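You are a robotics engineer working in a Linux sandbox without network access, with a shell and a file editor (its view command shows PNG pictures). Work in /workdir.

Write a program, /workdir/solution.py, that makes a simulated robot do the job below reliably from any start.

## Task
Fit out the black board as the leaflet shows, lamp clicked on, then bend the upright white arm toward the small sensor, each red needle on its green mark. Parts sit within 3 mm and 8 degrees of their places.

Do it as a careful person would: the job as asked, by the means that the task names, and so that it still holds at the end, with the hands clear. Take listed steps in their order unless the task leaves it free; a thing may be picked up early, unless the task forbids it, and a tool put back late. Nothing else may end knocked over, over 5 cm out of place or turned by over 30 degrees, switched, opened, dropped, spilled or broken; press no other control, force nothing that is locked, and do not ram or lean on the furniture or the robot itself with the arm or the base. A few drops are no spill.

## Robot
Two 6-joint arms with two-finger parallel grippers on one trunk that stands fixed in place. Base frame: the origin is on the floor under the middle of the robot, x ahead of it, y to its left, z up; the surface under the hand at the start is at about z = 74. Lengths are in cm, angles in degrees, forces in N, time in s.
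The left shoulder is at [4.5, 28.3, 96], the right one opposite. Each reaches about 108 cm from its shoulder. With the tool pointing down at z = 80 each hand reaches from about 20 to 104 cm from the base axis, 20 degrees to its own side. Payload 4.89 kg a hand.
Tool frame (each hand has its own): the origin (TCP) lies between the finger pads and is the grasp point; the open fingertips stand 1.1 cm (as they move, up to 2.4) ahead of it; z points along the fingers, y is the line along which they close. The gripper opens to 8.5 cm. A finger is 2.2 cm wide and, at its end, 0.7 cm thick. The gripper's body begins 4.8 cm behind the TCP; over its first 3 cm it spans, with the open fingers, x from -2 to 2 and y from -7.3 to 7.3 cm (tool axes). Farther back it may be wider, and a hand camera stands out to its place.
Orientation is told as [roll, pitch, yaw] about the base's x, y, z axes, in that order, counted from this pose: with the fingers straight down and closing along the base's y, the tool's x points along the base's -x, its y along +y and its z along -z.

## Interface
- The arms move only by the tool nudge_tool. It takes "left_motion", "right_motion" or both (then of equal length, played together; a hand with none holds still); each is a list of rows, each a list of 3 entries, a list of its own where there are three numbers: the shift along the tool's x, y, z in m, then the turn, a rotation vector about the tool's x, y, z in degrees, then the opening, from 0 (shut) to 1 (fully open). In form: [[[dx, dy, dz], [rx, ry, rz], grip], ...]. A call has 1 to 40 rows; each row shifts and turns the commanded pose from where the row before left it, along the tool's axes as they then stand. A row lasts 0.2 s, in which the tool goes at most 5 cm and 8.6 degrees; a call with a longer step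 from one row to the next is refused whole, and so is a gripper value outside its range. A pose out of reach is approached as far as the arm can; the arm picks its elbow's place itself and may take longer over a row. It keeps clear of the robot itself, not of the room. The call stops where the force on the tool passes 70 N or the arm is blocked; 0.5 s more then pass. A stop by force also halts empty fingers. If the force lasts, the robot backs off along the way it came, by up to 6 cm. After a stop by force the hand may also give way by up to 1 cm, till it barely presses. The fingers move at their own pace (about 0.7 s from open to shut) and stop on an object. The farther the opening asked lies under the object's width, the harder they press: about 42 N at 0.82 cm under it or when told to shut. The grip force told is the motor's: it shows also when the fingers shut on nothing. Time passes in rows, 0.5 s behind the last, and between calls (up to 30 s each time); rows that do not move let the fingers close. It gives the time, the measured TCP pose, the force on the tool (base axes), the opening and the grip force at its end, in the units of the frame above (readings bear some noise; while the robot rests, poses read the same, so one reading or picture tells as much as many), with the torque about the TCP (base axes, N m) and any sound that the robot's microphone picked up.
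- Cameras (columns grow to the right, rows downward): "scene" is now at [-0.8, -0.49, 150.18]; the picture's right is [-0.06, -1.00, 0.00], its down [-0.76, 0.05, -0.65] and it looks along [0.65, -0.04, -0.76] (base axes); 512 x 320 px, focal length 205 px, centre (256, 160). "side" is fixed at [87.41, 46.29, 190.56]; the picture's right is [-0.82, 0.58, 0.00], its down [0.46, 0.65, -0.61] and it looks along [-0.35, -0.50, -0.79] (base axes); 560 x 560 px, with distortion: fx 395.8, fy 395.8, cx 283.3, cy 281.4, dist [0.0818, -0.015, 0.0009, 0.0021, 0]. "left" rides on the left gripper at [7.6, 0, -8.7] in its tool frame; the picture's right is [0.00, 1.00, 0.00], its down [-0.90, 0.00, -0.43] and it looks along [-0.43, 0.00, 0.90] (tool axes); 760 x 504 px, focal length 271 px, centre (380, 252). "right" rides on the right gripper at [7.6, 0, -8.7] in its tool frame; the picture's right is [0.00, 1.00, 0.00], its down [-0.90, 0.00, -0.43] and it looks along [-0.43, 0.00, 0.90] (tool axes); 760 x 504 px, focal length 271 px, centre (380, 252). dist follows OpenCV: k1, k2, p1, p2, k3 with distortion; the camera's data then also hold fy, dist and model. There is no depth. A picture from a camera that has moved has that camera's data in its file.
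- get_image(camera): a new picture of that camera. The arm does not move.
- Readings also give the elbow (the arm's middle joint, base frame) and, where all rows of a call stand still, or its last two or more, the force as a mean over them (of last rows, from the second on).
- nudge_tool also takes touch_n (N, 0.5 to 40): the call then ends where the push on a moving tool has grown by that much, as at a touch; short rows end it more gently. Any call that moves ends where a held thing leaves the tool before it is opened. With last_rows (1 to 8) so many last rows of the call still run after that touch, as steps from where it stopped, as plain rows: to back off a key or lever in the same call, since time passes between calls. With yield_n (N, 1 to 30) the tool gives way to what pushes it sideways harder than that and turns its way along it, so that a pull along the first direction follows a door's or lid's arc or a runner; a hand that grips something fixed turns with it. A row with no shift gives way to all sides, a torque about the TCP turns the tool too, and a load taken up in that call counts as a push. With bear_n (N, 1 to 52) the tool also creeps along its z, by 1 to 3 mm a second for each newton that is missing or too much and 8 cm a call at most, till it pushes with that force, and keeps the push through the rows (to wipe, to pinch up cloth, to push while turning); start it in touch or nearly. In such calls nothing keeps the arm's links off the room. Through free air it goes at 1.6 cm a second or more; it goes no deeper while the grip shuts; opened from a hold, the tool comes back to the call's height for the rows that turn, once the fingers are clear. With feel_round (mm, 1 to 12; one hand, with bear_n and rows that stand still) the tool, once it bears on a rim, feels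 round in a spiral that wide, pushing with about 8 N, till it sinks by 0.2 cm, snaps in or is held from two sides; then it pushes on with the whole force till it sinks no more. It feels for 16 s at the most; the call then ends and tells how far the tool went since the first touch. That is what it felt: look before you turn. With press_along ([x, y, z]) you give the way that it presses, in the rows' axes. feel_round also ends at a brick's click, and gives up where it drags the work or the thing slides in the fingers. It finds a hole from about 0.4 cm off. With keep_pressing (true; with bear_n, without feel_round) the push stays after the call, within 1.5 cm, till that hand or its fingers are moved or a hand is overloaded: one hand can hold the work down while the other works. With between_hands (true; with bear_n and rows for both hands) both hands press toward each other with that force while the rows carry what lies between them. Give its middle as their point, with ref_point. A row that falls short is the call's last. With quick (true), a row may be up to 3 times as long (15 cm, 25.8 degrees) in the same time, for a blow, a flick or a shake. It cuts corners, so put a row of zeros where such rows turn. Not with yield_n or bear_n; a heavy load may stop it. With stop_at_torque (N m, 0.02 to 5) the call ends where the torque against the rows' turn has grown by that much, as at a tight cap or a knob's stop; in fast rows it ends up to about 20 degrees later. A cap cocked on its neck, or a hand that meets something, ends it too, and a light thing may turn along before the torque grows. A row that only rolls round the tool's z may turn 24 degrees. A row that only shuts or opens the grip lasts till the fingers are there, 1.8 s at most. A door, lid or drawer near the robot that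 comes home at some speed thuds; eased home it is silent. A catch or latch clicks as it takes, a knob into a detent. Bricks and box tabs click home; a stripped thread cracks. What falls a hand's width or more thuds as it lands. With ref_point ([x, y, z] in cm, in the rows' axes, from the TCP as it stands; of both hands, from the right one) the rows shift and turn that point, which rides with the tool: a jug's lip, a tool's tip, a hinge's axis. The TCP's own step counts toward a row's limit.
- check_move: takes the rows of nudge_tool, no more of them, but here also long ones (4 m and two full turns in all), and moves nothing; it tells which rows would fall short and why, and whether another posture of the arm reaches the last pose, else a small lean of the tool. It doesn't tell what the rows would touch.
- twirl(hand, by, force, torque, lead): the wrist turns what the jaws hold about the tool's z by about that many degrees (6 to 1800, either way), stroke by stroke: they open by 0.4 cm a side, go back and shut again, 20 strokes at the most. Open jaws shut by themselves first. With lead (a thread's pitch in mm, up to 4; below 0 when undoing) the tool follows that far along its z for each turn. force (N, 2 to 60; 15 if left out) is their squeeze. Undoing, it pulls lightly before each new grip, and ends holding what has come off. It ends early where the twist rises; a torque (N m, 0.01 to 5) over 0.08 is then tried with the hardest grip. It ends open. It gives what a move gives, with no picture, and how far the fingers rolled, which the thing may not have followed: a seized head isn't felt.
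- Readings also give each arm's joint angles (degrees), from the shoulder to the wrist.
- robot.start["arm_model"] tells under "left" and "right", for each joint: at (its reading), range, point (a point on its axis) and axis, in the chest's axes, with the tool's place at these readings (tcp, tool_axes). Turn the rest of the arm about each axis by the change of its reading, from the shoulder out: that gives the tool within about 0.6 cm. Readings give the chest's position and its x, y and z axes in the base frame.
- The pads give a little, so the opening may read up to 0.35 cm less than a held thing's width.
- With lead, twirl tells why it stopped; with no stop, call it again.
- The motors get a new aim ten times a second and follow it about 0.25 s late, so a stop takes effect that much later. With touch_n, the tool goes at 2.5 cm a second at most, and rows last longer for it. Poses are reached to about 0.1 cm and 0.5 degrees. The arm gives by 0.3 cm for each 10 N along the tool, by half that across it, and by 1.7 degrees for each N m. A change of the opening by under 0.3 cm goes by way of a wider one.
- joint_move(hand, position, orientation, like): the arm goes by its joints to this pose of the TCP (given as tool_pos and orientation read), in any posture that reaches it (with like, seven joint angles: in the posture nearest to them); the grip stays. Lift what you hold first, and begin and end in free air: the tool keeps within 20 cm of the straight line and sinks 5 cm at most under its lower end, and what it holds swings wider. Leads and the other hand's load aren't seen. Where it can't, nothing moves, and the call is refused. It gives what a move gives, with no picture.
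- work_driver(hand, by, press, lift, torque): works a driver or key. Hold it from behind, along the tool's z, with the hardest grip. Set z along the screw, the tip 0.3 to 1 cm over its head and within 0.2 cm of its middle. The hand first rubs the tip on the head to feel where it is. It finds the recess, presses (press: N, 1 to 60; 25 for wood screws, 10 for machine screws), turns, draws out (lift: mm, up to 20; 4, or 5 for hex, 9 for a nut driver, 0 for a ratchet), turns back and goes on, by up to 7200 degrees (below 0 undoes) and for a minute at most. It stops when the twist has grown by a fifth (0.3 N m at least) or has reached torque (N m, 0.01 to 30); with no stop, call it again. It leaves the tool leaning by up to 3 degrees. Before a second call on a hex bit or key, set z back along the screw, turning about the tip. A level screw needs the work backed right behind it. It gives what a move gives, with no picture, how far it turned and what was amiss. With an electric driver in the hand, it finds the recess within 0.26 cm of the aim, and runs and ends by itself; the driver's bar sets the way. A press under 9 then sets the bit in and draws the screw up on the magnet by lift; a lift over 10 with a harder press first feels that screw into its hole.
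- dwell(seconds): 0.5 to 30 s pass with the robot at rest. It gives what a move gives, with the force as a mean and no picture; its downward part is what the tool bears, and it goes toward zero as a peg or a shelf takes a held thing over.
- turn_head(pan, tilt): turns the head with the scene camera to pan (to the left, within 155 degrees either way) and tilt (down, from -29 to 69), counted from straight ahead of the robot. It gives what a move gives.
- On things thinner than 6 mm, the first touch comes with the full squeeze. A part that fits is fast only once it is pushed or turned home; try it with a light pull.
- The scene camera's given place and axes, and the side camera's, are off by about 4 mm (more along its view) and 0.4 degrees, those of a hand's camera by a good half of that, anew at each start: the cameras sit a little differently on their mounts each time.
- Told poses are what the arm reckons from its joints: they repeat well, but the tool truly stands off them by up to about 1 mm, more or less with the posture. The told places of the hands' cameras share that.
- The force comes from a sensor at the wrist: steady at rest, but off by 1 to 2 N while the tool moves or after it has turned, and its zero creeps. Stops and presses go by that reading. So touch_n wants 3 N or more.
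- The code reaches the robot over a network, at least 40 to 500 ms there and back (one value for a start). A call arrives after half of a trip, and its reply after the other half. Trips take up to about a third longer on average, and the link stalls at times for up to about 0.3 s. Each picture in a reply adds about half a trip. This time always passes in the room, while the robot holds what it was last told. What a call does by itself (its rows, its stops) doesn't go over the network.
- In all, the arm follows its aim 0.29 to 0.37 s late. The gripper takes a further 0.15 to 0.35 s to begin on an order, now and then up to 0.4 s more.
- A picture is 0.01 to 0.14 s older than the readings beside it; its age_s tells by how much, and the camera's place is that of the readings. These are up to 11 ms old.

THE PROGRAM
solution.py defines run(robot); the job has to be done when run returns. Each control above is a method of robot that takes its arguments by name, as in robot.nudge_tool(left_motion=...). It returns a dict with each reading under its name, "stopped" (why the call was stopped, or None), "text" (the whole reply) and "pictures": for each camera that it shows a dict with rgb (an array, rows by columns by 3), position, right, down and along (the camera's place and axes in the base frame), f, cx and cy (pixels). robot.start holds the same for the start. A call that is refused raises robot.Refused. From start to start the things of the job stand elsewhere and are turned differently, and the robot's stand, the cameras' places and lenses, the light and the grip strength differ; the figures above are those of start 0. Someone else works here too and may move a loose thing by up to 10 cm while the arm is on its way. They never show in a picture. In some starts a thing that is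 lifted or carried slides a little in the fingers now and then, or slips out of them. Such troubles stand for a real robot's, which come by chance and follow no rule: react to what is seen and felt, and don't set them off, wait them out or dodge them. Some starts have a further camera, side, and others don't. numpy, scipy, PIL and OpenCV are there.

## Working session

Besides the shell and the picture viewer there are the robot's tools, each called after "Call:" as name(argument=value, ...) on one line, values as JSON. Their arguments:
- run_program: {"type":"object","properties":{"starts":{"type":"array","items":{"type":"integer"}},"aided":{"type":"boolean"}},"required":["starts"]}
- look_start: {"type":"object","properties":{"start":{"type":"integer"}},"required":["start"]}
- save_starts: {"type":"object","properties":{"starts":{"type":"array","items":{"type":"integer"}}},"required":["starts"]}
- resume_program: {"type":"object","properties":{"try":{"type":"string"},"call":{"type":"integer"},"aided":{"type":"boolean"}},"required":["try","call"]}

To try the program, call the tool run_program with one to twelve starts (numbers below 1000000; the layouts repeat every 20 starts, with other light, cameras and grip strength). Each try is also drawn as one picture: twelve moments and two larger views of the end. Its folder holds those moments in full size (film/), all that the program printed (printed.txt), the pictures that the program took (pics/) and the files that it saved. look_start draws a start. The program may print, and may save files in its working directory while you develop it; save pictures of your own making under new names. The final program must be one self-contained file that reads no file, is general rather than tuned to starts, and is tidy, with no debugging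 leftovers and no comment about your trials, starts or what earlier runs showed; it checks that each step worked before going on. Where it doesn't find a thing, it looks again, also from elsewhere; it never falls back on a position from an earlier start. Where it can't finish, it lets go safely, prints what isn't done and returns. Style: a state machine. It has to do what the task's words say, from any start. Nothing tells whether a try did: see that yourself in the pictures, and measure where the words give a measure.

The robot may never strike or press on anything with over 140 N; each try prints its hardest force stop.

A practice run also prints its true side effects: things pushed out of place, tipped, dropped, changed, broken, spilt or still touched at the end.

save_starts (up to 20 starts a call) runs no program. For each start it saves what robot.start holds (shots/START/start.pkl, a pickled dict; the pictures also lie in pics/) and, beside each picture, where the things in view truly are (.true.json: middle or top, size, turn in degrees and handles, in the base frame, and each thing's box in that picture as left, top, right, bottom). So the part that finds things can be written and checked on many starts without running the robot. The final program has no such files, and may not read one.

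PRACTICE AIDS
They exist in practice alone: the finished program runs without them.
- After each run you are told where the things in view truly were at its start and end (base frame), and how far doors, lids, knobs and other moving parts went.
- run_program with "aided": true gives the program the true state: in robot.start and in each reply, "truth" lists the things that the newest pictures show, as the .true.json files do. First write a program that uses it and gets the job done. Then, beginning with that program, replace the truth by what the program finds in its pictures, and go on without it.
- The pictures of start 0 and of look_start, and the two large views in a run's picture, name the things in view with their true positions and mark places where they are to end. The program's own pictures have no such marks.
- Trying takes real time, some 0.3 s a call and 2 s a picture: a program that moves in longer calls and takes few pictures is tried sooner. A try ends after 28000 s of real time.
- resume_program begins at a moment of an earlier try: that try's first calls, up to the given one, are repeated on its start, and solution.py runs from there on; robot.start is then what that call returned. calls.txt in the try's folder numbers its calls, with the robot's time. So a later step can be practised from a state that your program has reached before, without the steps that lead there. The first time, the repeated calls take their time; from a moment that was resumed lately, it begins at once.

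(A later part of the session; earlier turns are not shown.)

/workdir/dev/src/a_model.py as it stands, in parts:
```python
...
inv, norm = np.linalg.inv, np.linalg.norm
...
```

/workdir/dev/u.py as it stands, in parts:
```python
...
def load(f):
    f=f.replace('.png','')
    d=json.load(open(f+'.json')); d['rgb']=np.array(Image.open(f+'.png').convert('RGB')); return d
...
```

Call:
run_program(starts=[1,2,3,4,5,6,7,8,9,10,11,12], aided=true)

```text
start 1: the program ran to its end; ended at 440 s after 200 calls; force stops 0; side effects: none; picture: runs/008_start1/film.png
truly, at the start (base frame, cm): battery pack middle [50.3, -3.0, 75.5], turned 94.0 degrees; sensor nest middle [59.0, 28.3, 75.2], turned -71.0 degrees; small target sensor middle [55.4, 15.3, 75.1], turned 144.0 degrees; warning lamp middle [49.4, -19.1, 76.1], turned -74.0 degrees; teaching arm wrist middle [69.0, -18.8, 108.7], turned to -0.0 degrees (shut -15.0, open 90.0); teaching arm elbow middle [69.0, -18.8, 100.2], turned to -0.0 degrees (shut -15.0, open 90.0); teaching arm shoulder middle [68.9, -18.8, 89.5], turned to 0.0 degrees (shut -15.0, open 60.0); teaching arm turret middle [68.8, -18.8, 82.2], turned to 0.0 degrees (shut -30.0, open 60.0); leaflet middle [94.3, 8.4, 87.3], turned -72.0 degrees; large setting master middle [48.1, 55.2, 75.8], turned -90.0 degrees
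truly, at the end (base frame, cm): battery pack middle [56.7, -15.8, 77.0], turned -90.0 degrees; sensor nest middle [58.7, 3.1, 77.4], turned 87.0 degrees; small target sensor middle [55.4, 15.3, 75.1], turned 144.0 degrees; warning lamp middle [49.4, -19.1, 76.1], turned -74.0 degrees; large setting master middle [48.1, 55.2, 75.8], turned -90.0 degrees; blue tray middle [73.3, 63.7, 75.4], turned -90.0 degrees; vacuum manifold middle [51.5, -90.3, 74.6], turned -90.0 degrees; teaching arm elbow middle [69.0, -18.8, 100.2], turned to -0.0 degrees (shut -15.0, open 90.0); teaching arm wrist middle [69.0, -18.8, 108.7], turned to -0.0 degrees (shut -15.0, open 90.0)
truly, parts that move: teaching arm wrist turns from -15 (shut) to 90 (open) degrees: -0 at the start, -0 to -0 on the way, -0 at the end; teaching arm elbow turns from -15 (shut) to 90 (open) degrees: -0 at the start, -0 to -0 on the way, -0 at the end; teaching arm shoulder turns from -15 (shut) to 60 (open) degrees: 0 at the start, 0 to 0 on the way, 0 at the end; teaching arm turret turns from -30 (shut) to 60 (open) degrees: 0 at the start, 0 to 0 on the way, 0 at the end
CARRY: the right hand fell short: stopped in row 10 (right hand): the held thing left the tool; the commanded pose is now the measured one
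INSERT: the battery does not go in
INSERT: the nest does not go in
The nest is nowhere to be seen.
Not done: nest, sensor, lamp, turret, shoulder, elbow, wrist

start 2: the program ran to its end; ended at 392 s after 221 calls; force stops 0; side effects: none; picture: runs/008_start2/film.png
truly, at the start (base frame, cm): battery pack middle [46.3, -14.3, 75.5], turned 44.0 degrees; sensor nest middle [46.5, 34.7, 75.2], turned 123.0 degrees; small target sensor middle [60.0, 38.6, 75.1], turned -98.0 degrees; warning lamp middle [42.5, -2.5, 76.1], turned 2.0 degrees; teaching arm elbow middle [64.0, -3.8, 100.2], turned to -0.0 degrees (shut -15.0, open 90.0); teaching arm wrist middle [64.0, -3.8, 108.7], turned to -0.0 degrees (shut -15.0, open 90.0); teaching arm shoulder middle [63.9, -3.8, 89.5], turned to 0.0 degrees (shut -15.0, open 60.0); teaching arm turret middle [63.9, -3.8, 82.2], turned to 0.0 degrees (shut -30.0, open 60.0); leaflet middle [79.8, 18.0, 87.3], turned -89.0 degrees
truly, at the end (base frame, cm): battery pack middle [51.7, -0.8, 77.0], turned 90.0 degrees; sensor nest middle [52.1, 16.9, 76.7], turned -90.0 degrees; small target sensor middle [52.1, 16.9, 78.4], turned -90.0 degrees; warning lamp middle [66.0, 20.5, 78.6], turned 14.0 degrees; vacuum manifold middle [46.5, -75.3, 74.6], turned -90.0 degrees; wrist adapter middle [46.5, -84.8, 77.5], turned -90.0 degrees; blue tray middle [68.3, 78.7, 75.4], turned -90.0 degrees
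truly, parts that move: teaching arm elbow turns from -15 (shut) to 90 (open) degrees: -0 at the start, -0 to 1.1 on the way, 1.1 at the end; teaching arm wrist turns from -15 (shut) to 90 (open) degrees: -0 at the start, -0 to 0.9 on the way, 0.9 at the end; teaching arm shoulder turns from -15 (shut) to 60 (open) degrees: 0 at the start, -0.3 to 43.2 on the way, 42.8 at the end; teaching arm turret turns from -30 (shut) to 60 (open) degrees: 0 at the start, -0.3 to 30 on the way, 29.4 at the end
Not done: shoulder, elbow, wrist

start 3: the program ran to its end; ended at 291 s after 160 calls; force stops 0; side effects: none; picture: runs/008_start3/film.png
truly, at the start (base frame, cm): battery pack middle [52.4, -22.6, 75.5], turned -154.0 degrees; sensor nest middle [62.9, 26.5, 75.2], turned -152.0 degrees; small target sensor middle [75.3, 16.1, 75.1], turned 4.0 degrees; warning lamp middle [55.5, -1.3, 76.1], turned -80.0 degrees; teaching arm elbow middle [74.0, -13.8, 100.2], turned to -0.0 degrees (shut -15.0, open 90.0); teaching arm wrist middle [74.0, -13.8, 108.7], turned to -0.0 degrees (shut -15.0, open 90.0); teaching arm shoulder middle [73.9, -13.8, 89.5], turned to 0.0 degrees (shut -15.0, open 60.0); teaching arm turret middle [73.8, -13.8, 82.2], turned to 0.0 degrees (shut -30.0, open 60.0)
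truly, at the end (base frame, cm): battery pack middle [61.7, -10.8, 77.0], turned -89.0 degrees; sensor nest middle [62.1, 6.9, 76.7], turned -90.0 degrees; small target sensor middle [62.1, 6.8, 78.4], turned 90.0 degrees; warning lamp middle [76.0, 10.5, 78.6], turned -72.0 degrees; large setting master middle [53.1, 60.2, 75.8], turned -90.0 degrees; vacuum manifold middle [56.5, -85.3, 74.6], turned -90.0 degrees; blue tray middle [78.3, 68.7, 75.4], turned -90.0 degrees
truly, parts that move: teaching arm elbow turns from -15 (shut) to 90 (open) degrees: -0 at the start, -0 to 59.9 on the way, 59.9 at the end; teaching arm wrist turns from -15 (shut) to 90 (open) degrees: -0 at the start, -0 to 45.1 on the way, 45.1 at the end; teaching arm shoulder turns from -15 (shut) to 60 (open) degrees: 0 at the start, 0 to 44.2 on the way, 43.6 at the end; teaching arm turret turns from -30 (shut) to 60 (open) degrees: 0 at the start, -0.1 to 29.9 on the way, 29.7 at the end
The board is fitted out and each needle is on its mark.

start 4: the program ran to its end; ended at 340 s after 177 calls; force stops 0; side effects: none; picture: runs/008_start4/film.png
truly, at the start (base frame, cm): battery pack middle [51.2, -10.9, 75.5], turned -23.0 degrees; sensor nest middle [50.0, 47.8, 75.2], turned 164.0 degrees; small target sensor middle [46.1, 37.6, 75.1], turned 153.0 degrees; warning lamp middle [41.1, 3.8, 76.1], turned -51.0 degrees; teaching arm wrist middle [64.0, 1.2, 108.7], turned to -0.0 degrees (shut -15.0, open 90.0); teaching arm elbow middle [64.0, 1.2, 100.2], turned to -0.0 degrees (shut -15.0, open 90.0); teaching arm shoulder middle [63.9, 1.2, 89.5], turned to 0.0 degrees (shut -15.0, open 60.0); teaching arm turret middle [63.9, 1.2, 82.2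], turned to 0.0 degrees (shut -30.0, open 60.0); leaflet middle [86.8, 32.5, 87.3], turned -106.0 degrees; large setting master middle [43.1, 75.2, 75.8], turned -90.0 degrees
truly, at the end (base frame, cm): battery pack middle [51.7, 4.2, 77.0], turned 90.0 degrees; sensor nest middle [52.1, 21.9, 76.7], turned -90.0 degrees; small target sensor middle [52.1, 21.9, 78.4], turned -90.0 degrees; warning lamp middle [66.0, 25.5, 78.6], turned -67.0 degrees; vacuum manifold middle [46.5, -70.3, 74.6], turned -90.0 degrees; large setting master middle [43.1, 75.2, 75.8], turned -90.0 degrees; wrist adapter middle [46.5, -79.8, 77.5], turned -90.0 degrees; blue tray middle [68.3, 83.7, 75.4], turned -90.0 degrees; teaching arm wrist middle [54.4, 17.6, 88.0], turned to 43.2 degrees (shut -15.0, open 90.0)
truly, parts that move: teaching arm wrist turns from -15 (shut) to 90 (open) degrees: -0 at the start, -0 to 45.7 on the way, 43.2 at the end; teaching arm elbow turns from -15 (shut) to 90 (open) degrees: -0 at the start, -0 to 61.7 on the way, 61.6 at the end; teaching arm shoulder turns from -15 (shut) to 60 (open) degrees: 0 at the start, -0.1 to 44.3 on the way, 43.3 at the end; teaching arm turret turns from -30 (shut) to 60 (open) degrees: 0 at the start, -0.1 to 30.7 on the way, 30.2 at the end
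The board is fitted out and each needle is on its mark.

start 5: the program ran to its end; ended at 396 s after 173 calls; force stops 0; side effects: none; picture: runs/008_start5/film.png
truly, at the start (base frame, cm): battery pack middle [43.2, 1.5, 75.5], turned -48.0 degrees; sensor nest middle [55.4, 27.4, 75.2], turned 75.0 degrees; small target sensor middle [43.1, 37.9, 75.1], turned 79.0 degrees; warning lamp middle [50.9, -21.7, 76.1], turned 77.0 degrees; teaching arm wrist middle [64.0, -8.8, 108.7], turned to -0.0 degrees (shut -15.0, open 90.0); teaching arm elbow middle [64.0, -8.8, 100.2], turned to -0.0 degrees (shut -15.0, open 90.0); teaching arm shoulder middle [63.9, -8.8, 89.5], turned to 0.0 degrees (shut -15.0, open 60.0); teaching arm turret middle [63.8, -8.8, 82.2], turned to 0.0 degrees (shut -30.0, open 60.0); leaflet middle [83.2, 19.4, 87.3], turned -86.0 degrees; large setting master middle [43.1, 65.2, 75.8], turned -90.0 degrees
truly, at the end (base frame, cm): battery pack middle [51.7, -5.7, 77.0], turned 90.0 degrees; sensor nest middle [52.1, 11.9, 76.7], turned 90.0 degrees; small target sensor middle [52.0, 11.9, 78.4], turned 90.0 degrees; warning lamp middle [66.0, 15.5, 78.6], turned 61.0 degrees; large setting master middle [43.1, 65.2, 75.8], turned -90.0 degrees; vacuum manifold middle [46.5, -80.3, 74.6], turned -90.0 degrees; blue tray middle [68.3, 73.7, 75.4], turned -90.0 degrees; wrist adapter middle [46.5, -89.8, 77.5], turned -90.0 degrees
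truly, parts that move: teaching arm wrist turns from -15 (shut) to 90 (open) degrees: -0 at the start, -0 to 44.2 on the way, 44.2 at the end; teaching arm elbow turns from -15 (shut) to 90 (open) degrees: -0 at the start, -0 to 61.7 on the way, 61.7 at the end; teaching arm shoulder turns from -15 (shut) to 60 (open) degrees: 0 at the start, 0 to 44.1 on the way, 44.1 at the end; teaching arm turret turns from -30 (shut) to 60 (open) degrees: 0 at the start, 0 to 31.6 on the way, 31.2 at the end
The board is fitted out and each needle is on its mark.

start 6: the program ran to its end; ended at 288 s after 129 calls; force stops 0; side effects: none; picture: runs/008_start6/film.png
truly, at the start (base frame, cm): battery pack middle [60.6, -19.2, 75.5], turned 28.0 degrees; sensor nest middle [48.7, 25.8, 75.2], turned -6.0 degrees; small target sensor middle [60.8, 41.1, 75.1], turned -7.0 degrees; warning lamp middle [46.8, 9.8, 76.1], turned -147.0 degrees; teaching arm wrist middle [69.0, -3.8, 108.7], turned to -0.0 degrees (shut -15.0, open 90.0); teaching arm elbow middle [69.0, -3.8, 100.2], turned to -0.0 degrees (shut -15.0, open 90.0); teaching arm shoulder middle [68.9, -3.8, 89.5], turned to 0.0 degrees (shut -15.0, open 60.0); teaching arm turret middle [68.9, -3.8, 82.2], turned to 0.0 degrees (shut -30.0, open 60.0); large setting master middle [48.1, 70.2, 75.8], turned -90.0 degrees
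truly, at the end (base frame, cm): battery pack middle [56.7, -0.8, 77.0], turned 90.0 degrees; sensor nest middle [57.1, 16.8, 76.7], turned 90.0 degrees; small target sensor middle [57.2, 17.1, 79.1], turned 91.0 degrees; warning lamp middle [46.8, 9.8, 76.1], turned -147.0 degrees; large setting master middle [48.1, 70.2, 75.8], turned -90.0 degrees; vacuum manifold middle [51.5, -75.3, 74.6], turned -90.0 degrees; wrist adapter middle [51.5, -84.8, 77.5], turned -90.0 degrees; blue tray middle [73.3, 78.7, 75.4], turned -90.0 degrees
truly, parts that move: teaching arm wrist turns from -15 (shut) to 90 (open) degrees: -0 at the start, -0 to -0 on the way, -0 at the end; teaching arm elbow turns from -15 (shut) to 90 (open) degrees: -0 at the start, -0 to -0 on the way, -0 at the end; teaching arm shoulder turns from -15 (shut) to 60 (open) degrees: 0 at the start, 0 to 0 on the way, 0 at the end; teaching arm turret turns from -30 (shut) to 60 (open) degrees: 0 at the start, 0 to 0 on the way, 0 at the end
INSERT: the sensor does not go in
The sensor is nowhere to be seen.
Not done: sensor, lamp, turret, shoulder, elbow, wrist

start 7: the program ran to its end; ended at 349 s after 187 calls; force stops 0; side effects: none; picture: runs/008_start7/film.png
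truly, at the start (base frame, cm): battery pack middle [47.6, -15.7, 75.5], turned 20.0 degrees; sensor nest middle [53.9, 29.9, 75.2], turned 79.0 degrees; small target sensor middle [55.9, 45.2, 75.1], turned 83.0 degrees; warning lamp middle [58.3, -22.3, 76.1], turned -8.0 degrees; teaching arm wrist middle [64.0, -3.8, 108.7], turned to -0.0 degrees (shut -15.0, open 90.0); teaching arm elbow middle [64.0, -3.8, 100.2], turned to -0.0 degrees (shut -15.0, open 90.0); teaching arm shoulder middle [63.9, -3.8, 89.5], turned to 0.0 degrees (shut -15.0, open 60.0); teaching arm turret middle [63.9, -3.8, 82.2], turned to 0.0 degrees (shut -30.0, open 60.0); leaflet middle [89.7, 39.4, 87.3], turned -86.0 degrees
truly, at the end (base frame, cm): battery pack middle [51.7, -0.8, 77.0], turned 90.0 degrees; sensor nest middle [52.1, 16.9, 76.7], turned 90.0 degrees; small target sensor middle [52.1, 16.9, 78.4], turned 90.0 degrees; warning lamp middle [66.0, 20.5, 78.6], turned -2.0 degrees; large setting master middle [43.1, 70.2, 75.8], turned -90.0 degrees; vacuum manifold middle [46.5, -75.3, 74.6], turned -90.0 degrees; wrist adapter middle [46.5, -84.8, 77.5], turned -90.0 degrees; blue tray middle [68.3, 78.7, 75.4], turned -90.0 degrees
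truly, parts that move: teaching arm wrist turns from -15 (shut) to 90 (open) degrees: -0 at the start, -0 to 43.9 on the way, 43.9 at the end; teaching arm elbow turns from -15 (shut) to 90 (open) degrees: -0 at the start, -0 to 61.2 on the way, 61.2 at the end; teaching arm shoulder turns from -15 (shut) to 60 (open) degrees: 0 at the start, -0.3 to 44.4 on the way, 44 at the end; teaching arm turret turns from -30 (shut) to 60 (open) degrees: 0 at the start, -0.1 to 31.4 on the way, 31 at the end
The board is fitted out and each needle is on its mark.

start 8: the program ran to its end; ended at 289 s after 147 calls; force stops 0; side effects: none; picture: runs/008_start8/film.png
truly, at the start (base frame, cm): battery pack middle [55.5, -34.4, 75.5], turned 169.0 degrees; sensor nest middle [63.9, 27.4, 75.2], turned 159.0 degrees; small target sensor middle [47.0, 23.7, 75.1], turned -91.0 degrees; warning lamp middle [41.6, -15.4, 76.1], turned 78.0 degrees; teaching arm elbow middle [64.0, -13.7, 100.2], turned to -0.0 degrees (shut -15.0, open 90.0); teaching arm wrist middle [64.0, -13.7, 108.7], turned to -0.0 degrees (shut -15.0, open 90.0); teaching arm shoulder middle [63.9, -13.7, 89.5], turned to 0.0 degrees (shut -15.0, open 60.0); teaching arm turret middle [63.9, -13.7, 82.2], turned to 0.0 degrees (shut -30.0, open 60.0); leaflet middle [81.4, 7.6, 87.3], turned -83.0 degrees; large setting master middle [43.1, 60.2, 75.8], turned -90.0 degrees
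truly, at the end (base frame, cm): battery pack middle [51.7, -10.7, 77.0], turned -90.0 degrees; sensor nest middle [52.1, 6.9, 76.7], turned -90.0 degrees; small target sensor middle [52.1, 6.9, 78.4], turned -90.0 degrees; warning lamp middle [66.0, 10.5, 78.6], turned 96.0 degrees; large setting master middle [43.1, 60.2, 75.8], turned -90.0 degrees; blue tray middle [68.3, 68.8, 75.4], turned -90.0 degrees; vacuum manifold middle [46.5, -85.3, 74.6], turned -90.0 degrees
truly, parts that move: teaching arm elbow turns from -15 (shut) to 90 (open) degrees: -0 at the start, -0 to 60 on the way, 60 at the end; teaching arm wrist turns from -15 (shut) to 90 (open) degrees: -0 at the start, -0 to 44.7 on the way, 44.7 at the end; teaching arm shoulder turns from -15 (shut) to 60 (open) degrees: 0 at the start, 0 to 44.7 on the way, 43.9 at the end; teaching arm turret turns from -30 (shut) to 60 (open) degrees: 0 at the start, 0 to 30.9 on the way, 30.5 at the end
The board is fitted out and each needle is on its mark.

start 9: the program ran to its end; ended at 257 s after 137 calls; force stops 0; side effects: none; picture: runs/008_start9/film.png
truly, at the start (base frame, cm): battery pack middle [64.0, -44.0, 75.5], turned 127.0 degrees; sensor nest middle [58.5, 20.0, 75.2], turned 82.0 degrees; small target sensor middle [68.0, 17.3, 75.1], turned 37.0 degrees; warning lamp middle [49.3, -10.9, 76.1], turned 91.0 degrees; teaching arm wrist middle [69.0, -18.8, 108.7], turned to -0.0 degrees (shut -15.0, open 90.0); teaching arm elbow middle [69.0, -18.8, 100.2], turned to -0.0 degrees (shut -15.0, open 90.0); teaching arm shoulder middle [68.9, -18.8, 89.5], turned to 0.0 degrees (shut -15.0, open 60.0); teaching arm turret middle [68.8, -18.8, 82.2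], turned to 0.0 degrees (shut -30.0, open 60.0); leaflet middle [91.7, 19.1, 87.3], turned -98.0 degrees
truly, at the end (base frame, cm): battery pack middle [56.7, -15.8, 77.0], turned -90.0 degrees; sensor nest middle [57.1, 1.8, 76.7], turned 90.0 degrees; small target sensor middle [57.1, 1.8, 78.4], turned 90.0 degrees; warning lamp middle [49.3, -10.9, 76.1], turned 91.0 degrees; large setting master middle [48.1, 55.2, 75.8], turned -90.0 degrees; blue tray middle [73.3, 63.7, 75.4], turned -90.0 degrees; vacuum manifold middle [51.5, -90.3, 74.6], turned -90.0 degrees; teaching arm elbow middle [69.0, -18.8, 100.2], turned to -0.0 degrees (shut -15.0, open 90.0); teaching arm wrist middle [69.0, -18.8, 108.7], turned to -0.0 degrees (shut -15.0, open 90.0)
truly, parts that move: teaching arm wrist turns from -15 (shut) to 90 (open) degrees: -0 at the start, -0 to -0 on the way, -0 at the end; teaching arm elbow turns from -15 (shut) to 90 (open) degrees: -0 at the start, -0 to -0 on the way, -0 at the end; teaching arm shoulder turns from -15 (shut) to 60 (open) degrees: 0 at the start, 0 to 0 on the way, 0 at the end; teaching arm turret turns from -30 (shut) to 60 (open) degrees: 0 at the start, 0 to 0 on the way, 0 at the end
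INSERT: the sensor does not go in
No hand can take the sensor where it is.
No hand can take the sensor where it is.
No hand can take the sensor where it is.
No hand can take the sensor where it is.
No hand can take the sensor where it is.
No hand can take the sensor where it is.
No hand can take the sensor where it is.
No hand can take the sensor where it is.
No hand can take the sensor where it is.
No hand can take the sensor where it is.
No hand can take the sensor where it is.
Not done: sensor, lamp, turret, shoulder, elbow, wrist

start 10: the program ran to its end; ended at 376 s after 193 calls; force stops 0; side effects: none; picture: runs/008_start10/film.png
truly, at the start (base frame, cm): battery pack middle [74.2, -19.3, 75.5], turned 4.0 degrees; sensor nest middle [67.6, 24.7, 75.2], turned 45.0 degrees; small target sensor middle [80.8, 34.9, 75.1], turned 144.0 degrees; warning lamp middle [60.3, -11.3, 76.1], turned 13.0 degrees; teaching arm wrist middle [79.0, -8.7, 108.7], turned to -0.0 degrees (shut -15.0, open 90.0); teaching arm elbow middle [79.0, -8.7, 100.2], turned to -0.0 degrees (shut -15.0, open 90.0); teaching arm shoulder middle [78.9, -8.7, 89.5], turned to 0.0 degrees (shut -15.0, open 60.0); teaching arm turret middle [78.9, -8.7, 82.2], turned to 0.0 degrees (shut -30.0, open 60.0); large setting master middle [58.1, 65.2, 75.8], turned -90.0 degrees
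truly, at the end (base frame, cm): battery pack middle [66.7, -5.8, 77.0], turned 90.0 degrees; sensor nest middle [67.1, 11.9, 76.7], turned 90.0 degrees; small target sensor middle [67.1, 11.8, 78.4], turned -90.0 degrees; warning lamp middle [81.0, 15.5, 78.6], turned 31.0 degrees; large setting master middle [58.1, 65.2, 75.8], turned -90.0 degrees; vacuum manifold middle [61.5, -80.3, 74.6], turned -90.0 degrees; wrist adapter middle [61.5, -89.8, 77.5], turned -90.0 degrees
truly, parts that move: teaching arm wrist turns from -15 (shut) to 90 (open) degrees: -0 at the start, -0 to 44.8 on the way, 44.8 at the end; teaching arm elbow turns from -15 (shut) to 90 (open) degrees: -0 at the start, -0 to 60.2 on the way, 60.2 at the end; teaching arm shoulder turns from -15 (shut) to 60 (open) degrees: 0 at the start, 0 to 44.6 on the way, 44.4 at the end; teaching arm turret turns from -30 (shut) to 60 (open) degrees: 0 at the start, 0 to 30.4 on the way, 29.6 at the end
CARRY: the left hand fell short: stopped in row 7 (left hand): the held thing left the tool; the commanded pose is now the measured one
The board is fitted out and each needle is on its mark.

start 11: the program ran to its end; ended at 351 s after 199 calls; force stops 0; side effects: none; picture: runs/008_start11/film.png
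truly, at the start (base frame, cm): battery pack middle [47.3, -3.7, 75.5], turned -106.0 degrees; sensor nest middle [47.4, 33.9, 75.2], turned -143.0 degrees; small target sensor middle [72.5, 27.9, 75.1], turned 113.0 degrees; warning lamp middle [63.2, -17.6, 76.1], turned -151.0 degrees; teaching arm elbow middle [69.0, -3.8, 100.2], turned to -0.0 degrees (shut -15.0, open 90.0); teaching arm wrist middle [69.0, -3.8, 108.7], turned to -0.0 degrees (shut -15.0, open 90.0); teaching arm shoulder middle [68.9, -3.8, 89.5], turned to 0.0 degrees (shut -15.0, open 60.0); teaching arm turret middle [68.9, -3.8, 82.2], turned to 0.0 degrees (shut -30.0, open 60.0); leaflet middle [91.6, 37.9, 87.3], turned -83.0 degrees; large setting master middle [48.1, 70.2, 75.8], turned -90.0 degrees
truly, at the end (base frame, cm): battery pack middle [56.7, -0.8, 77.0], turned -90.0 degrees; sensor nest middle [57.1, 16.8, 76.7], turned -90.0 degrees; small target sensor middle [57.1, 16.8, 78.4], turned -90.0 degrees; warning lamp middle [71.0, 20.5, 78.6], turned -145.0 degrees; large setting master middle [48.1, 70.2, 75.8], turned -90.0 degrees; vacuum manifold middle [51.5, -75.3, 74.6], turned -90.0 degrees; wrist adapter middle [51.5, -84.8, 77.5], turned -90.0 degrees; blue tray middle [73.3, 78.7, 75.4], turned -90.0 degrees
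truly, parts that move: teaching arm elbow turns from -15 (shut) to 90 (open) degrees: -0 at the start, -0 to 61.1 on the way, 61.1 at the end; teaching arm wrist turns from -15 (shut) to 90 (open) degrees: -0 at the start, -0 to 44.3 on the way, 44.3 at the end; teaching arm shoulder turns from -15 (shut) to 60 (open) degrees: 0 at the start, -0.1 to 44.1 on the way, 43.1 at the end; teaching arm turret turns from -30 (shut) to 60 (open) degrees: 0 at the start, -0.2 to 30.3 on the way, 29.7 at the end
GRASP: the right hand fell short: stopped in row 4 (right hand): the held thing left the tool; the commanded pose is now the measured one
The board is fitted out and each needle is on its mark.

start 12: the program ran to its end; ended at 349 s after 169 calls; force stops 0; side effects: none; picture: runs/008_start12/film.png
truly, at the start (base frame, cm): battery pack middle [70.6, -20.2, 75.5], turned 160.0 degrees; sensor nest middle [50.0, 28.0, 75.2], turned -97.0 degrees; small target sensor middle [65.8, 38.3, 75.1], turned 28.0 degrees; warning lamp middle [43.5, -3.4, 76.1], turned 86.0 degrees; teaching arm elbow middle [64.0, -3.8, 100.2], turned to -0.0 degrees (shut -15.0, open 90.0); teaching arm wrist middle [64.0, -3.8, 108.7], turned to -0.0 degrees (shut -15.0, open 90.0); teaching arm shoulder middle [63.9, -3.8, 89.5], turned to 0.0 degrees (shut -15.0, open 60.0); teaching arm turret middle [63.9, -3.8, 82.2], turned to 0.0 degrees (shut -30.0, open 60.0); leaflet middle [87.1, 27.6, 87.3], turned -106.0 degrees
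truly, at the end (base frame, cm): battery pack middle [51.7, -0.8, 77.0], turned -90.0 degrees; sensor nest middle [52.1, 16.8, 76.7], turned -90.0 degrees; small target sensor middle [52.1, 16.8, 78.4], turned 89.0 degrees; warning lamp middle [66.0, 20.5, 78.6], turned 104.0 degrees; vacuum manifold middle [46.5, -75.3, 74.6], turned -90.0 degrees; wrist adapter middle [46.5, -84.8, 77.5], turned -90.0 degrees; blue tray middle [68.3, 78.7, 75.4], turned -90.0 degrees
truly, parts that move: teaching arm elbow turns from -15 (shut) to 90 (open) degrees: -0 at the start, -0 to 61.7 on the way, 61.7 at the end; teaching arm wrist turns from -15 (shut) to 90 (open) degrees: -0 at the start, -0 to 44.8 on the way, 44.8 at the end; teaching arm shoulder turns from -15 (shut) to 60 (open) degrees: 0 at the start, 0 to 44.8 on the way, 44.8 at the end; teaching arm turret turns from -30 (shut) to 60 (open) degrees: 0 at the start, -0.1 to 31.1 on the way, 31.1 at the end
The board is fitted out and each needle is on its mark.
```

```bash
cd /workdir && awk '/^APPROACH battery/{p=1} p' runs/008_start1/log.txt | cut -c1-190 | grep -v "^  #[0-9]* [lr] 2  " | head -130
```

```text
APPROACH battery
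      plan_transfer right grasp [0.   0.   2.02] yaw -90.0 lean 0.0 open 8.4 goal [-6.8 -7.5  1.5] yaw 90.0 lean 0.0 final True
  #24 r 1  [60.55, -9.21, 85.58] [0.2, -0.1, 70.0] F [-1.1, -1.2, -4.6] w 8.51  
  #25 r 10  [50.31, -3.09, 82.5] [-0.3, -0.1, 3.3] F [0.3, -0.1, 0.3] w 8.51  
  #26 PIC 11 right [('pack', [50.3, -3.0, 75.5], 94.0, 0)]
      fit_part battery [50.35 -3.06 75.49] yaw 93.7 lean 0.0 share 0.99
GRASP battery
  #27 r 12 {'touch_n': 6} [50.35, -2.99, 77.59] [0.2, -0.1, 3.8] F [-0.5, -0.4, -0.1] w 8.51  
  #29 r 1  [50.33, -3.07, 77.51] [0.3, 0.4, 3.8] F [-0.7, -0.3, -0.5] w 6.0  
  #30 PIC 12 right [('pack', [50.3, -3.1, 75.5], 94.0, 0)]
  #31 r 4  [50.36, -3.07, 80.47] [0.3, 0.4, 3.8] F [-0.2, 0.0, -1.5] w 6.0  
CARRY battery
  #32 r 10  [56.48, -15.44, 83.42] [0.1, 0.3, 0.2] F [-0.2, 0.2, 0.3] w 0.0 row 10 (right hand): the held thing left the tool; the commanded 
!! TROUBLE the right hand fell short: stopped in row 10 (right hand): the held thing left the tool; the commanded pose is now the measured one
RECOVER battery
  #33 r 1  [56.46, -15.47, 83.36] [0.1, 0.4, 0.2] F [0.1, 0.0, 0.0] w 1.48  
  #34 r 12 {'touch_n': 10} [56.45, -15.48, 88.31] [0.1, 0.4, 0.2] F [-0.6, -0.1, 0.4] w 1.48  
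SEARCH battery
  #35 r 3  [54.47, -15.46, 92.97] [0.1, 0.3, 0.2] F [-0.2, 0.3, 0.0] w 1.48  
  #36 PIC 13 right [('pack', [46.3, -9.9, 75.5], 126.0, 90)]
      fit_part battery [46.28 -9.84 75.49] yaw 126.1 lean 0.0 share 0.88
APPROACH battery
      plan_transfer right grasp [0.   0.   2.49] yaw 180.0 lean 0.0 open 5.4 goal [-6.8 -7.5  1.5] yaw -90.0 lean 0.0 final True
  #37 r 1  [54.48, -15.46, 92.95] [0.1, 0.4, 0.2] F [-0.3, 0.1, 0.1] w 5.4  
  #38 r 8  [46.28, -9.79, 83.07] [-0.3, 0.1, -53.9] F [1.0, 0.6, 4.1] w 5.4  
  #39 PIC 14 right [('pack', [46.3, -9.9, 75.5], 126.0, 90)]
      fit_part battery [46.27 -9.91 75.49] yaw 125.8 lean 0.0 share 0.99
GRASP battery
  #40 r 12 {'touch_n': 6} [46.29, -9.92, 77.98] [0.1, -0.2, -54.4] F [-0.3, 0.2, -0.3] w 5.4  
  #41 r 1  [46.29, -9.92, 77.99] [0.1, -0.3, -54.4] F [-0.1, 0.3, -0.5] w 3.0  
  #42 PIC 15 right [('pack', [46.3, -9.9, 75.5], 126.0, 90)]
  #43 r 4  [46.3, -9.92, 80.95] [0.1, -0.2, -54.4] F [-0.1, 0.0, -1.5] w 3.0  
CARRY battery
  #44 r 23  [56.69, -15.89, 81.96] [0.2, -0.5, 90.0] F [-2.9, -2.4, -9.7] w 3.0  
ALIGN battery
  #45 PIC 16 right [('pack', [56.7, -16.0, 79.2], -90.0, 90)]
      fit_part battery [ 56.73 -16.09  79.46] yaw -90.0 lean 0.2 share 0.94
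INSERT battery
  #51 r 13 {'touch_n': 5} [56.74, -15.56, 80.98] [0.1, 0.1, 89.9] F [0.2, 0.2, 0.2] w 3.0 row 4 (right hand): the force on the tool changed by as much as  
  #52 r 2 {'bear_n': 10, 'feel_round': 2} [56.66, -15.66, 79.77] [0.1, 0.3, 89.6] F [-0.5, -1.0, 1.7] w 3.0 row 2 (right hand): it sank and bears again, or is held from two 
  #53 r 5  [56.67, -15.65, 81.75] [0.1, 0.3, 89.6] F [-0.4, 0.0, -1.1] w 3.0  
ALIGN battery
  #54 PIC 17 right [('pack', [56.7, -15.8, 79.0], -91.0, 90)]
      fit_part battery [ 56.66 -15.92  79.26] yaw -90.6 lean 0.6 share 0.91
INSERT battery
  #60 r 13 {'touch_n': 5} [56.66, -15.51, 80.94] [0.1, -0.3, 90.2] F [-0.2, 0.0, 0.7] w 3.0 row 5 (right hand): the force on the tool changed by as much as  
  #61 r 2 {'bear_n': 10, 'feel_round': 2} [56.7, -15.71, 79.76] [0.3, 0.3, 89.9] F [-0.6, -0.5, 1.2] w 3.0 row 2 (right hand): it sank and bears again, or is held from two 
  #62 r 5  [56.68, -15.7, 81.75] [0.3, 0.3, 89.9] F [-0.1, -0.2, -0.9] w 3.0  
ALIGN battery
  #63 PIC 18 right [('pack', [56.7, -15.8, 79.0], -90.0, 90)]
      fit_part battery [ 56.68 -15.96  79.26] yaw -90.2 lean 0.6 share 0.95
INSERT battery
  #69 r 13 {'touch_n': 5} [56.77, -15.58, 80.98] [-0.2, -0.2, 90.4] F [0.3, 0.6, 0.3] w 3.0 row 4 (right hand): the force on the tool changed by as much as  
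  #70 r 2 {'bear_n': 10, 'feel_round': 2} [56.63, -15.7, 79.76] [0.1, 0.2, 89.8] F [-0.5, 0.0, 2.5] w 3.0 row 2 (right hand): it sank and bears again, or is held from two 
  #71 r 5  [56.65, -15.7, 81.75] [0.1, 0.2, 89.8] F [-0.7, -0.2, -0.8] w 3.0  
ALIGN battery
  #72 PIC 19 right [('pack', [56.7, -15.8, 79.0], -90.0, 90)]
      fit_part battery [ 56.65 -15.95  79.26] yaw -90.3 lean 0.5 share 0.94
INSERT battery
  #78 r 13 {'touch_n': 5} [56.76, -15.5, 80.99] [0.1, -0.2, 90.3] F [-0.2, -0.2, -0.1] w 3.0 row 4 (right hand): the force on the tool changed by as much as  
  #79 r 2 {'bear_n': 10, 'feel_round': 2} [56.49, -15.44, 80.93] [-1.5, -1.2, 90.2] F [0.7, -3.2, 6.4] w 3.0  
  #80 r 3  [56.39, -15.3, 81.37] [-1.5, -1.2, 90.7] F [-0.3, -0.1, -0.7] w 3.0  
ALIGN battery
  #81 PIC 20 right [('pack', [56.5, -15.3, 78.6], -89.0, 88)]
      fit_part battery [ 56.48 -15.49  78.87] yaw -89.4 lean 1.8 share 0.97
INSERT battery
  #87 r 13 {'touch_n': 5} [56.6, -15.52, 80.97] [0.2, -0.1, 90.2] F [0.5, -0.1, 0.1] w 3.0 row 5 (right hand): the force on the tool changed by as much as  
  #88 r 2 {'bear_n': 10, 'feel_round': 2} [56.71, -15.7, 79.78] [0.2, 0.3, 90.2] F [-0.2, -0.4, 0.6] w 3.0 row 2 (right hand): it sank and bears again, or is held from two 
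!! TROUBLE the battery does not go in
RECOVER battery
  #89 r 39 {'touch_n': 4} [56.71, -15.7, 79.78] [0.2, 0.3, 90.2] F [0.1, -0.1, -0.1] w 3.0 row 2 (right hand): the force on the tool changed by as much as  
  #90 r 1  [56.71, -15.7, 79.78] [0.2, 0.3, 90.2] F [0.4, -0.2, 0.1] w 4.52  
  #91 r 12 {'touch_n': 10} [56.69, -15.69, 84.71] [0.2, 0.3, 90.2] F [-0.1, 0.5, 0.1] w 4.52  
SEARCH battery
  #92 r 13  [54.76, -15.89, 93.07] [0.0, 0.5, 0.0] F [1.6, 1.2, 5.2] w 4.52  
  #93 PIC 21 right [('pack', [56.7, -15.8, 77.0], -90.0, 90)]
      fit_part battery [ 56.9  -15.83  76.99] yaw 90.0 lean 0.0 share 0.86
APPROACH battery
      plan_transfer right grasp [0.   0.   2.49] yaw 0.0 lean 0.0 open 5.4 goal [-6.8 -7.5  1.5] yaw 90.0 lean 0.0 final True
  #94 r 1  [54.75, -15.89, 93.05] [0.0, 0.6, 0.1] F [1.8, 2.0, 5.2] w 5.4  
  #95 r 13  [56.83, -15.92, 84.45] [0.1, 0.0, 89.8] F [0.3, -0.5, 0.2] w 5.4  
  #96 PIC 22 right [('pack', [56.7, -15.8, 77.0], -90.0, 90)]
      fit_part battery [ 56.71 -15.69  76.99] yaw 90.0 lean 0.0 share 0.82
GRASP battery
  #97 r 12 {'touch_n': 6} [56.72, -15.68, 79.54] [0.0, 0.0, 90.2] F [0.0, 0.0, 0.2] w 5.4  
  #98 r 1  [56.71, -15.68, 79.54] [0.0, -0.1, 90.2] F [-0.6, 0.0, 0.2] w 3.0  
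  #99 PIC 23 right [('pack', [56.7, -15.8, 77.0], -90.0, 90)]
  #100 r 5  [56.73, -15.7, 82.55] [0.0, 0.0, 90.2] F [-0.2, 0.5, -1.2] w 3.0  
CARRY battery
ALIGN battery
  #102 PIC 24 right [('pack', [56.8, -15.9, 79.5], -90.0, 90)]
      fit_part battery [ 56.75 -15.91  79.48] yaw 89.9 lean 0.1 share 0.99
INSERT battery
  #108 r 14 {'touch_n': 5} [56.66, -15.61, 80.74] [0.0, -0.1, 90.7] F [-0.2, 0.0, 0.8] w 3.0 row 6 (right hand): the force on the tool changed by as much as  
  #109 r 2 {'bear_n': 10, 'feel_round': 2} [56.69, -15.69, 79.54] [0.1, 0.0, 89.9] F [-0.4, -0.4, 0.7] w 3.0 row 2 (right hand): it sank and bears again, or is held from two 
RELEASE battery
  #110 r 1  [56.69, -15.69, 79.54] [0.1, 0.1, 89.9] F [0.3, 0.2, 0.0] w 3.99  
  #111 r 5  [56.67, -15.67, 84.52] [0.1, 0.0, 89.9] F [-0.4, 0.3, -0.1] w 3.99  
CHECK_PART battery
  #112 PIC 25 right [('pack', [56.7, -15.8, 77.0], -90.0, 90)]
      fit_part battery [ 56.7  -15.65  76.99] yaw 89.5 lean 0.1 share 0.89
NEXT_STEP battery
APPROACH nest
      plan_transfer left grasp [0.   0.   1.56] yaw 180.0 lean 0.0 open 6.2 goal [-6.4  10.1   1.25] yaw -90.0 lean 0.0 final True
  #113 r 15  [50.0, -58.02, 103.97] [-0.1, -0.1, -0.1] F [1.7, 1.6, 5.6] w 3.99  
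  #114 l 1  [49.85, 57.98, 103.82] [-0.1, -0.3, 0.2] F [0.6, 0.3, 0.6] w 6.23  
  #115 l 12  [59.02, 28.33, 81.9] [0.2, 0.1, -71.4] F [-2.2, -1.5, -1.1] w 6.23  
  #116 PIC 26 left [('nest', [59.0, 28.3, 75.2], -71.0, 0)]
      fit_part nest [59.06 28.37 75.31] yaw 109.1 lean 0.0 share 1.00
GRASP nest
  #117 l 13 {'touch_n': 6} [59.05, 28.39, 76.91] [-0.2, 0.2, -70.8] F [0.2, 0.2, 0.3] w 6.23  
  #118 l 1  [59.06, 28.45, 76.94] [-0.2, 0.0, -70.9] F [0.7, 0.6, -0.3] w 3.8  
  #119 PIC 27 left [('nest', [59.1, 28.3, 75.3], -71.0, 0)]
  #120 l 5  [59.1, 28.43, 79.86] [-0.3, 0.0, -70.9] F [0.3, 0.9, -0.8] w 3.8  
CARRY nest
  #121 l 24  [57.22, 1.86, 81.03] [-0.2, -0.2, 90.4] F [6.8, 4.1, 8.6] w 3.8  
ALIGN nest
  #122 PIC 28 left [('nest', [57.2, 4.2, 77.9], 90.0, 5)]
      fit_part nest [57.49  2.4  79.4 ] yaw -89.7 lean 0.2 share 0.41
  #123 l 3  [56.94, 1.25, 80.49] [-0.8, 0.2, 90.1] F [8.3, 2.1, 12.9] w 3.8  
INSERT nest
  #128 l 13 {'touch_n': 5} [56.83, 1.31, 80.37] [-0.1, 0.2, 90.5] F [-0.1, -1.0, 0.2] w 3.8 row 3 (left hand): the force on the tool changed by as much as w 
  #129 l 2 {'bear_n': 10, 'feel_round': 2} [56.84, 1.32, 80.37] [-0.4, 0.3, 88.5] F [1.9, -4.2, 7.3] w 3.8  
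ALIGN nest
  #131 PIC 29 left [('nest', [56.9, 3.9, 78.1], 89.0, 15)]
      fit_part nest [57.    2.53 78.74] yaw -87.5 lean 0.6 share 0.44
INSERT nest
  #137 l 12 {'touch_n': 5} [56.91, 0.76, 80.17] [-0.2, 0.2, 86.1] F [-0.5, -1.0, 0.6] w 3.8 row 3 (left hand): the force on the tool changed by as much as w 
  #138 l 2 {'bear_n': 10, 'feel_round': 2} [56.87, 0.75, 80.08] [-0.4, 0.0, 85.4] F [0.9, -2.6, 5.4] w 3.8  
ALIGN nest
```

```bash
cd /workdir/dev && cat u.py mont.py && python3 -c "
import pickle
r=pickle.load(open('../runs/008_start1/rec.pkl','rb'))
for t in r[27]['truth']: print(t)
" && cat > slides.py <<'E'
import pickle,sys,glob,numpy as np
np.set_printoptions(suppress=True,precision=2,linewidth=200)
for d in sys.argv[1:]:
    R=pickle.load(open(d+'/rec.pkl','rb'))
    prev=None
    for r in R:
        if r['state'] in('grasp','align','carry') and r['truth']:
            t=[t for t in r['truth'] if t['name'].split()[-1]==r['part'].replace('battery','pack')]
            if not t: continue
            t=t[0]; loc=(np.linalg.inv(r['tool'])@np.r_[t['centre'],1])[:3]
            if r['state']=='grasp': prev=loc; pt=t['tilt']
            elif prev is not None:
                if np.linalg.norm(loc-prev)>0.17 or abs(t['tilt']-pt)>2: print(d[-10:],r['n'],r['part'],'slid',loc-prev,'tilt',t['tilt'],'w',r['width'])
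                prev=None
E
python3 slides.py ../runs/00[78]_start*
```

```text
import numpy as np, cv2, json, pickle, glob
from PIL import Image
def load(f):
    f=f.replace('.png','')
    d=json.load(open(f+'.json')); d['rgb']=np.array(Image.open(f+'.png').convert('RGB')); return d
def proj(d,P):
    M=np.array([d['right'],d['down'],d['along']]); c=(np.array(P)-d['position'])@M.T
    return c[...,:2]/c[...,2:]*d['f']+[d['cx']-.5,d['cy']-.5]
def rect(d,o,eu,ev,ur,vr,s,grid=1):
    u=np.arange(ur[0],ur[1],1/s);v=np.arange(vr[1],vr[0],-1/s)
    U,V=np.meshgrid(u,v); P=np.array(o)+U[...,None]*eu+V[...,None]*ev
    m=proj(d,P).astype(np.float32); im=cv2.remap(d['rgb'],m[...,0],m[...,1],cv2.INTER_CUBIC)
    if grid:
        for a in np.arange(np.ceil(ur[0]/grid)*grid,ur[1],grid):
            cv2.putText(im,'%g'%a,(int((a-ur[0])*s)-5,12),0,.4,(255,0,255))
            for b in np.arange(np.ceil(vr[0]/grid)*grid,vr[1],grid):
                cv2.circle(im,(int(round((a-ur[0])*s)),int(round((vr[1]-b)*s))),1,(255,0,255),-1)
        for b in np.arange(np.ceil(vr[0]/grid)*grid,vr[1],grid): cv2.putText(im,'%g'%b,(0,int((vr[1]-b)*s)+4),0,.4,(255,0,255))
    return im
def tile(ims,cols):
    w=max(i.shape[1] for i in ims);h=max(i.shape[0] for i in ims)
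    W=np.zeros((h*((len(ims)+cols-1)//cols),w*cols,3),np.uint8)
    for i,im in enumerate(ims):
        if im.ndim==2: im=np.dstack([im]*3)
        W[(i//cols)*h:(i//cols)*h+im.shape[0],(i%cols)*w:(i%cols)*w+im.shape[1]]=im
    return W
def save(f,im): Image.fromarray(im).save(f)
def truth(s):
    th={}
    for c in ['scene','left','right','side']:
        for t in json.load(open(f'/workdir/shots/{s}/pics/000_{c}.true.json'))['things']: th[t['name']]=t
    return th
X,Y,Z=np.eye(3)
import sys
from PIL import Image
# mont.py out cols scale rot crop(l,t,r,b or -) files
out,cols,sc,rt,crop=sys.argv[1:6]; fs=sys.argv[6:]; cols=int(cols); sc=float(sc)
ims=[]
for f in fs:
    im=Image.open(f).convert('RGB')
    if crop!='-': im=im.crop(tuple(map(int,crop.split(','))))
    im=im.resize((int(im.width*sc),int(im.height*sc)),Image.BICUBIC).rotate(int(rt))
    from PIL import ImageDraw
    ImageDraw.Draw(im).text((3,3),f[-34:],fill=(255,255,0))
    ims.append(im)
w=max(i.width for i in ims);h=max(i.height for i in ims)
W=Image.new('RGB',(w*cols,h*((len(ims)+cols-1)//cols)))
for i,im in enumerate(ims): W.paste(im,((i%cols)*w,(i//cols)*h))
W.save(out)
{'name': 'battery pack', 'centre': [56.7, -15.8, 77.0], 'size': [6.0, 3.0, 3.0], 'yaw': -90.0, 'tilt': 90, 'foot_top_z': [75.5, 78.5]}
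{'name': 'sensor nest', 'centre': [57.2, 4.2, 77.9], 'size': [5.6, 3.8, 2.5], 'yaw': 90.0, 'tilt': 5, 'foot_top_z': [76.4, 79.4]}
{'name': 'small target sensor', 'centre': [55.4, 15.3, 75.1], 'size': [4.4, 2.4, 2.2], 'yaw': 144.0, 'tilt': 0, 'foot_top_z': [74.0, 76.2]}
{'name': 'warning lamp', 'centre': [49.4, -19.1, 76.1], 'size': [3.0, 3.0, 4.2], 'yaw': -74.0, 'tilt': 0, 'foot_top_z': [74.0, 78.2]}
{'name': 'teaching arm turret', 'centre': [68.8, -18.8, 82.2], 'moves': 'turns', 'axis': [0.0, 0.0, 1.0], 'pivot': [69.0, -18.8, 80.3], 'now': 0.0, 'shut_open': [-30.0, 60.0]}
{'name': 'teaching arm shoulder', 'centre': [68.9, -18.8, 89.5], 'moves': 'turns', 'axis': [-1.0, 0.0, 0.0], 'pivot': [69.0, -18.8, 84.5], 'now': 0.0, 'shut_open': [-15.0, 60.0]}
{'name': 'teaching arm elbow', 'centre': [69.0, -18.8, 100.2], 'moves': 'turns', 'axis': [-1.0, 0.0, 0.0], 'pivot': [69.0, -18.8, 96.0], 'now': -0.0, 'shut_open': [-15.0, 90.0]}
{'name': 'teaching arm wrist', 'centre': [69.0, -18.8, 108.7], 'moves': 'turns', 'axis': [-1.0, 0.0, 0.0], 'pivot': [69.0, -18.8, 106.0], 'now': -0.0, 'shut_open': [-15.0, 90.0]}
{'name': 'leaflet', 'centre': [94.3, 8.4, 87.3], 'size': [42.0, 19.3, 26.5], 'yaw': -72.0, 'tilt': 0, 'foot_top_z': [74.0, 100.5]}
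{'name': 'vacuum manifold', 'centre': [51.5, -90.3, 74.6], 'size': [5.6, 5.6, 1.3], 'yaw': -90.0, 'tilt': 0, 'foot_top_z': [74.0, 75.3]}
008_start1 16 battery slid [ 0.11 -0.04  0.27] tilt 90 w 3.0
008_start1 28 nest slid [-2.17  0.02  1.5 ] tilt 5 w 3.8
08_start12 13 battery slid [-0.03  0.05  0.17] tilt 1 w 3.0
008_start4 17 nest slid [-0.03  0.17  0.03] tilt 0 w 3.8
008_start6 21 sensor slid [-0.15 -0.01  0.47] tilt 2 w 2.41
008_start9 21 sensor slid [0.04 0.05 0.24] tilt 0 w 2.39
```

```bash
cd /workdir && for s in 10 11; do grep -n -B8 -A12 "left the tool" runs/008_start$s/log.txt | cut -c1-170 | head -34; echo; done; for s in 1 2 3 4 5 6 7 8 9 10 11 12; do echo $s $(grep -c "^SEARCH" runs/008_start$s/log.txt) $(grep -c "feel_round" runs/008_start$s/log.txt) $(grep -c "^INSERT" runs/008_start$s/log.txt) $(grep -c "^SET_DOWN" runs/008_start$s/log.txt) $(grep -c "^BEND" runs/008_start$s/log.txt); done
```

```text
100-  #64 PIC 19 left [('sensor', [80.8, 34.9, 75.1], 144.0, 0)]
101-      fit_part sensor [80.87 34.98 75.22] yaw 143.9 lean 0.0 share 1.00
102-GRASP sensor
103-  #65 l 12 {'touch_n': 6} [80.82, 34.98, 77.6] [0.0, 0.4, -36.3] F [0.1, -0.1, 0.7] w 4.75  
104-  #66 l 1  [80.83, 34.98, 77.62] [0.0, 0.4, -36.3] F [-0.2, 0.0, 0.7] w 2.41  
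105-  #67 PIC 20 left [('sensor', [80.8, 34.9, 75.1], 143.0, 0)]
106-  #68 l 4  [80.82, 34.95, 80.64] [0.0, 0.4, -36.3] F [-0.3, 0.1, -0.3] w 2.41  
107-CARRY sensor
108:  #69 l 19  [77.23, 29.02, 82.69] [0.2, 0.2, -3.2] F [1.0, 0.2, -1.4] w 0.0 row 7 (left hand): the held thing left the tool; the commanded p 
109:!! TROUBLE the left hand fell short: stopped in row 7 (left hand): the held thing left the tool; the commanded pose is now the measured one
110-RECOVER sensor
111-  #70 l 1  [77.25, 29.04, 82.75] [0.3, 0.2, -3.5] F [0.7, -0.3, -1.1] w 1.49  
112-  #71 l 12 {'touch_n': 10} [77.25, 29.03, 87.7] [0.3, 0.2, -3.5] F [0.5, -0.2, -0.2] w 1.49  
113-SEARCH sensor
114-  #72 l 3  [75.22, 29.04, 93.12] [0.1, 0.5, -0.1] F [0.5, 0.0, -0.4] w 1.49  
115-  #73 PIC 21 left [('sensor', [79.7, 32.3, 75.1], 159.0, 0)]
116-      fit_part sensor [79.81 32.34 75.22] yaw 158.2 lean 0.0 share 1.00
117-APPROACH sensor
118-      plan_transfer left grasp [0.   0.   2.33] yaw 180.0 lean 0.0 open 4.8 goal [-6.4 10.1  2.9] yaw -90.0 lean 0.0 final True
119-  #74 l 1  [75.22, 29.03, 93.1] [0.2, 0.5, -0.1] F [0.6, 0.1, -0.6] w 4.79  
120-  #75 l 5  [79.76, 32.3, 82.49] [0.0, 0.0, -21.8] F [-0.2, 0.2, 0.6] w 4.79  
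121-  #76 PIC 22 left [('sensor', [79.7, 32.3, 75.1], 159.0, 0)]

36-  #24 r 1  [60.59, 5.73, 85.64] [0.3, 0.3, 69.7] F [-3.0, -1.3, -0.8] w 5.39  
37-  #25 r 6  [47.18, -3.63, 82.91] [-0.3, -0.5, 73.9] F [-2.4, -2.1, -1.2] w 5.42  
38-  #26 PIC 11 right [('pack', [47.3, -3.7, 75.5], -106.0, 0)]
39-      fit_part battery [47.25 -3.6  75.47] yaw 73.8 lean 0.0 share 1.00
40-GRASP battery
41-  #27 r 12 {'touch_n': 6} [47.21, -3.6, 78.01] [0.0, 0.3, 73.9] F [-0.1, 0.3, 0.4] w 5.39  
42-  #28 r 1  [47.21, -3.6, 78.02] [0.0, 0.3, 73.9] F [0.1, 0.3, 1.0] w 3.01  
43-  #29 PIC 12 right [('pack', [47.2, -3.6, 75.5], -106.0, 0)]
44:  #30 r 4  [47.22, -3.61, 80.93] [0.0, 0.3, 73.9] F [-0.3, 0.1, 0.2] w 0.0 row 4 (right hand): the held thing left the tool; the commanded  
45:!! TROUBLE the right hand fell short: stopped in row 4 (right hand): the held thing left the tool; the commanded pose is now the measured one
46-RECOVER battery
47-  #31 r 1  [47.22, -3.61, 80.93] [0.0, 0.3, 73.9] F [-0.6, 0.0, 0.0] w 1.47  
48-  #32 r 12 {'touch_n': 10} [47.24, -3.62, 85.9] [0.0, 0.3, 73.9] F [0.5, -0.3, -0.4] w 1.47  
49-SEARCH battery
50-  #33 r 11  [45.17, -3.55, 93.03] [0.1, 0.6, -0.1] F [2.8, 2.0, 1.1] w 1.47  
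51-  #34 PIC 13 right [('pack', [47.2, -3.7, 75.5], -106.0, 0)]
52-      fit_part battery [47.1  -3.64 75.47] yaw 73.6 lean 0.0 share 1.00
53-APPROACH battery
54-      plan_transfer right grasp [0.   0.   2.49] yaw 0.0 lean 0.0 open 5.4 goal [-6.8 -7.5  1.5] yaw 90.0 lean 0.0 final True
55-  #35 r 1  [45.17, -3.57, 93.03] [0.1, 0.5, -0.1] F [2.8, 1.9, 0.7] w 5.39  
56-  #36 r 11  [47.07, -3.7, 82.91] [0.0, 0.3, 73.6] F [0.2, -0.1, 0.9] w 5.39  
57-  #37 PIC 14 right [('pack', [47.2, -3.7, 75.5], -106.0, 0)]

1 4 11 11 0 0
2 0 1 4 0 13
3 0 1 4 0 5
4 0 1 4 0 7
5 0 1 4 0 6
6 1 6 7 0 0
7 0 2 4 1 6
8 0 1 4 0 4
9 12 5 7 0 0
10 1 1 4 0 7
11 2 1 4 2 5
12 0 1 4 0 6
```

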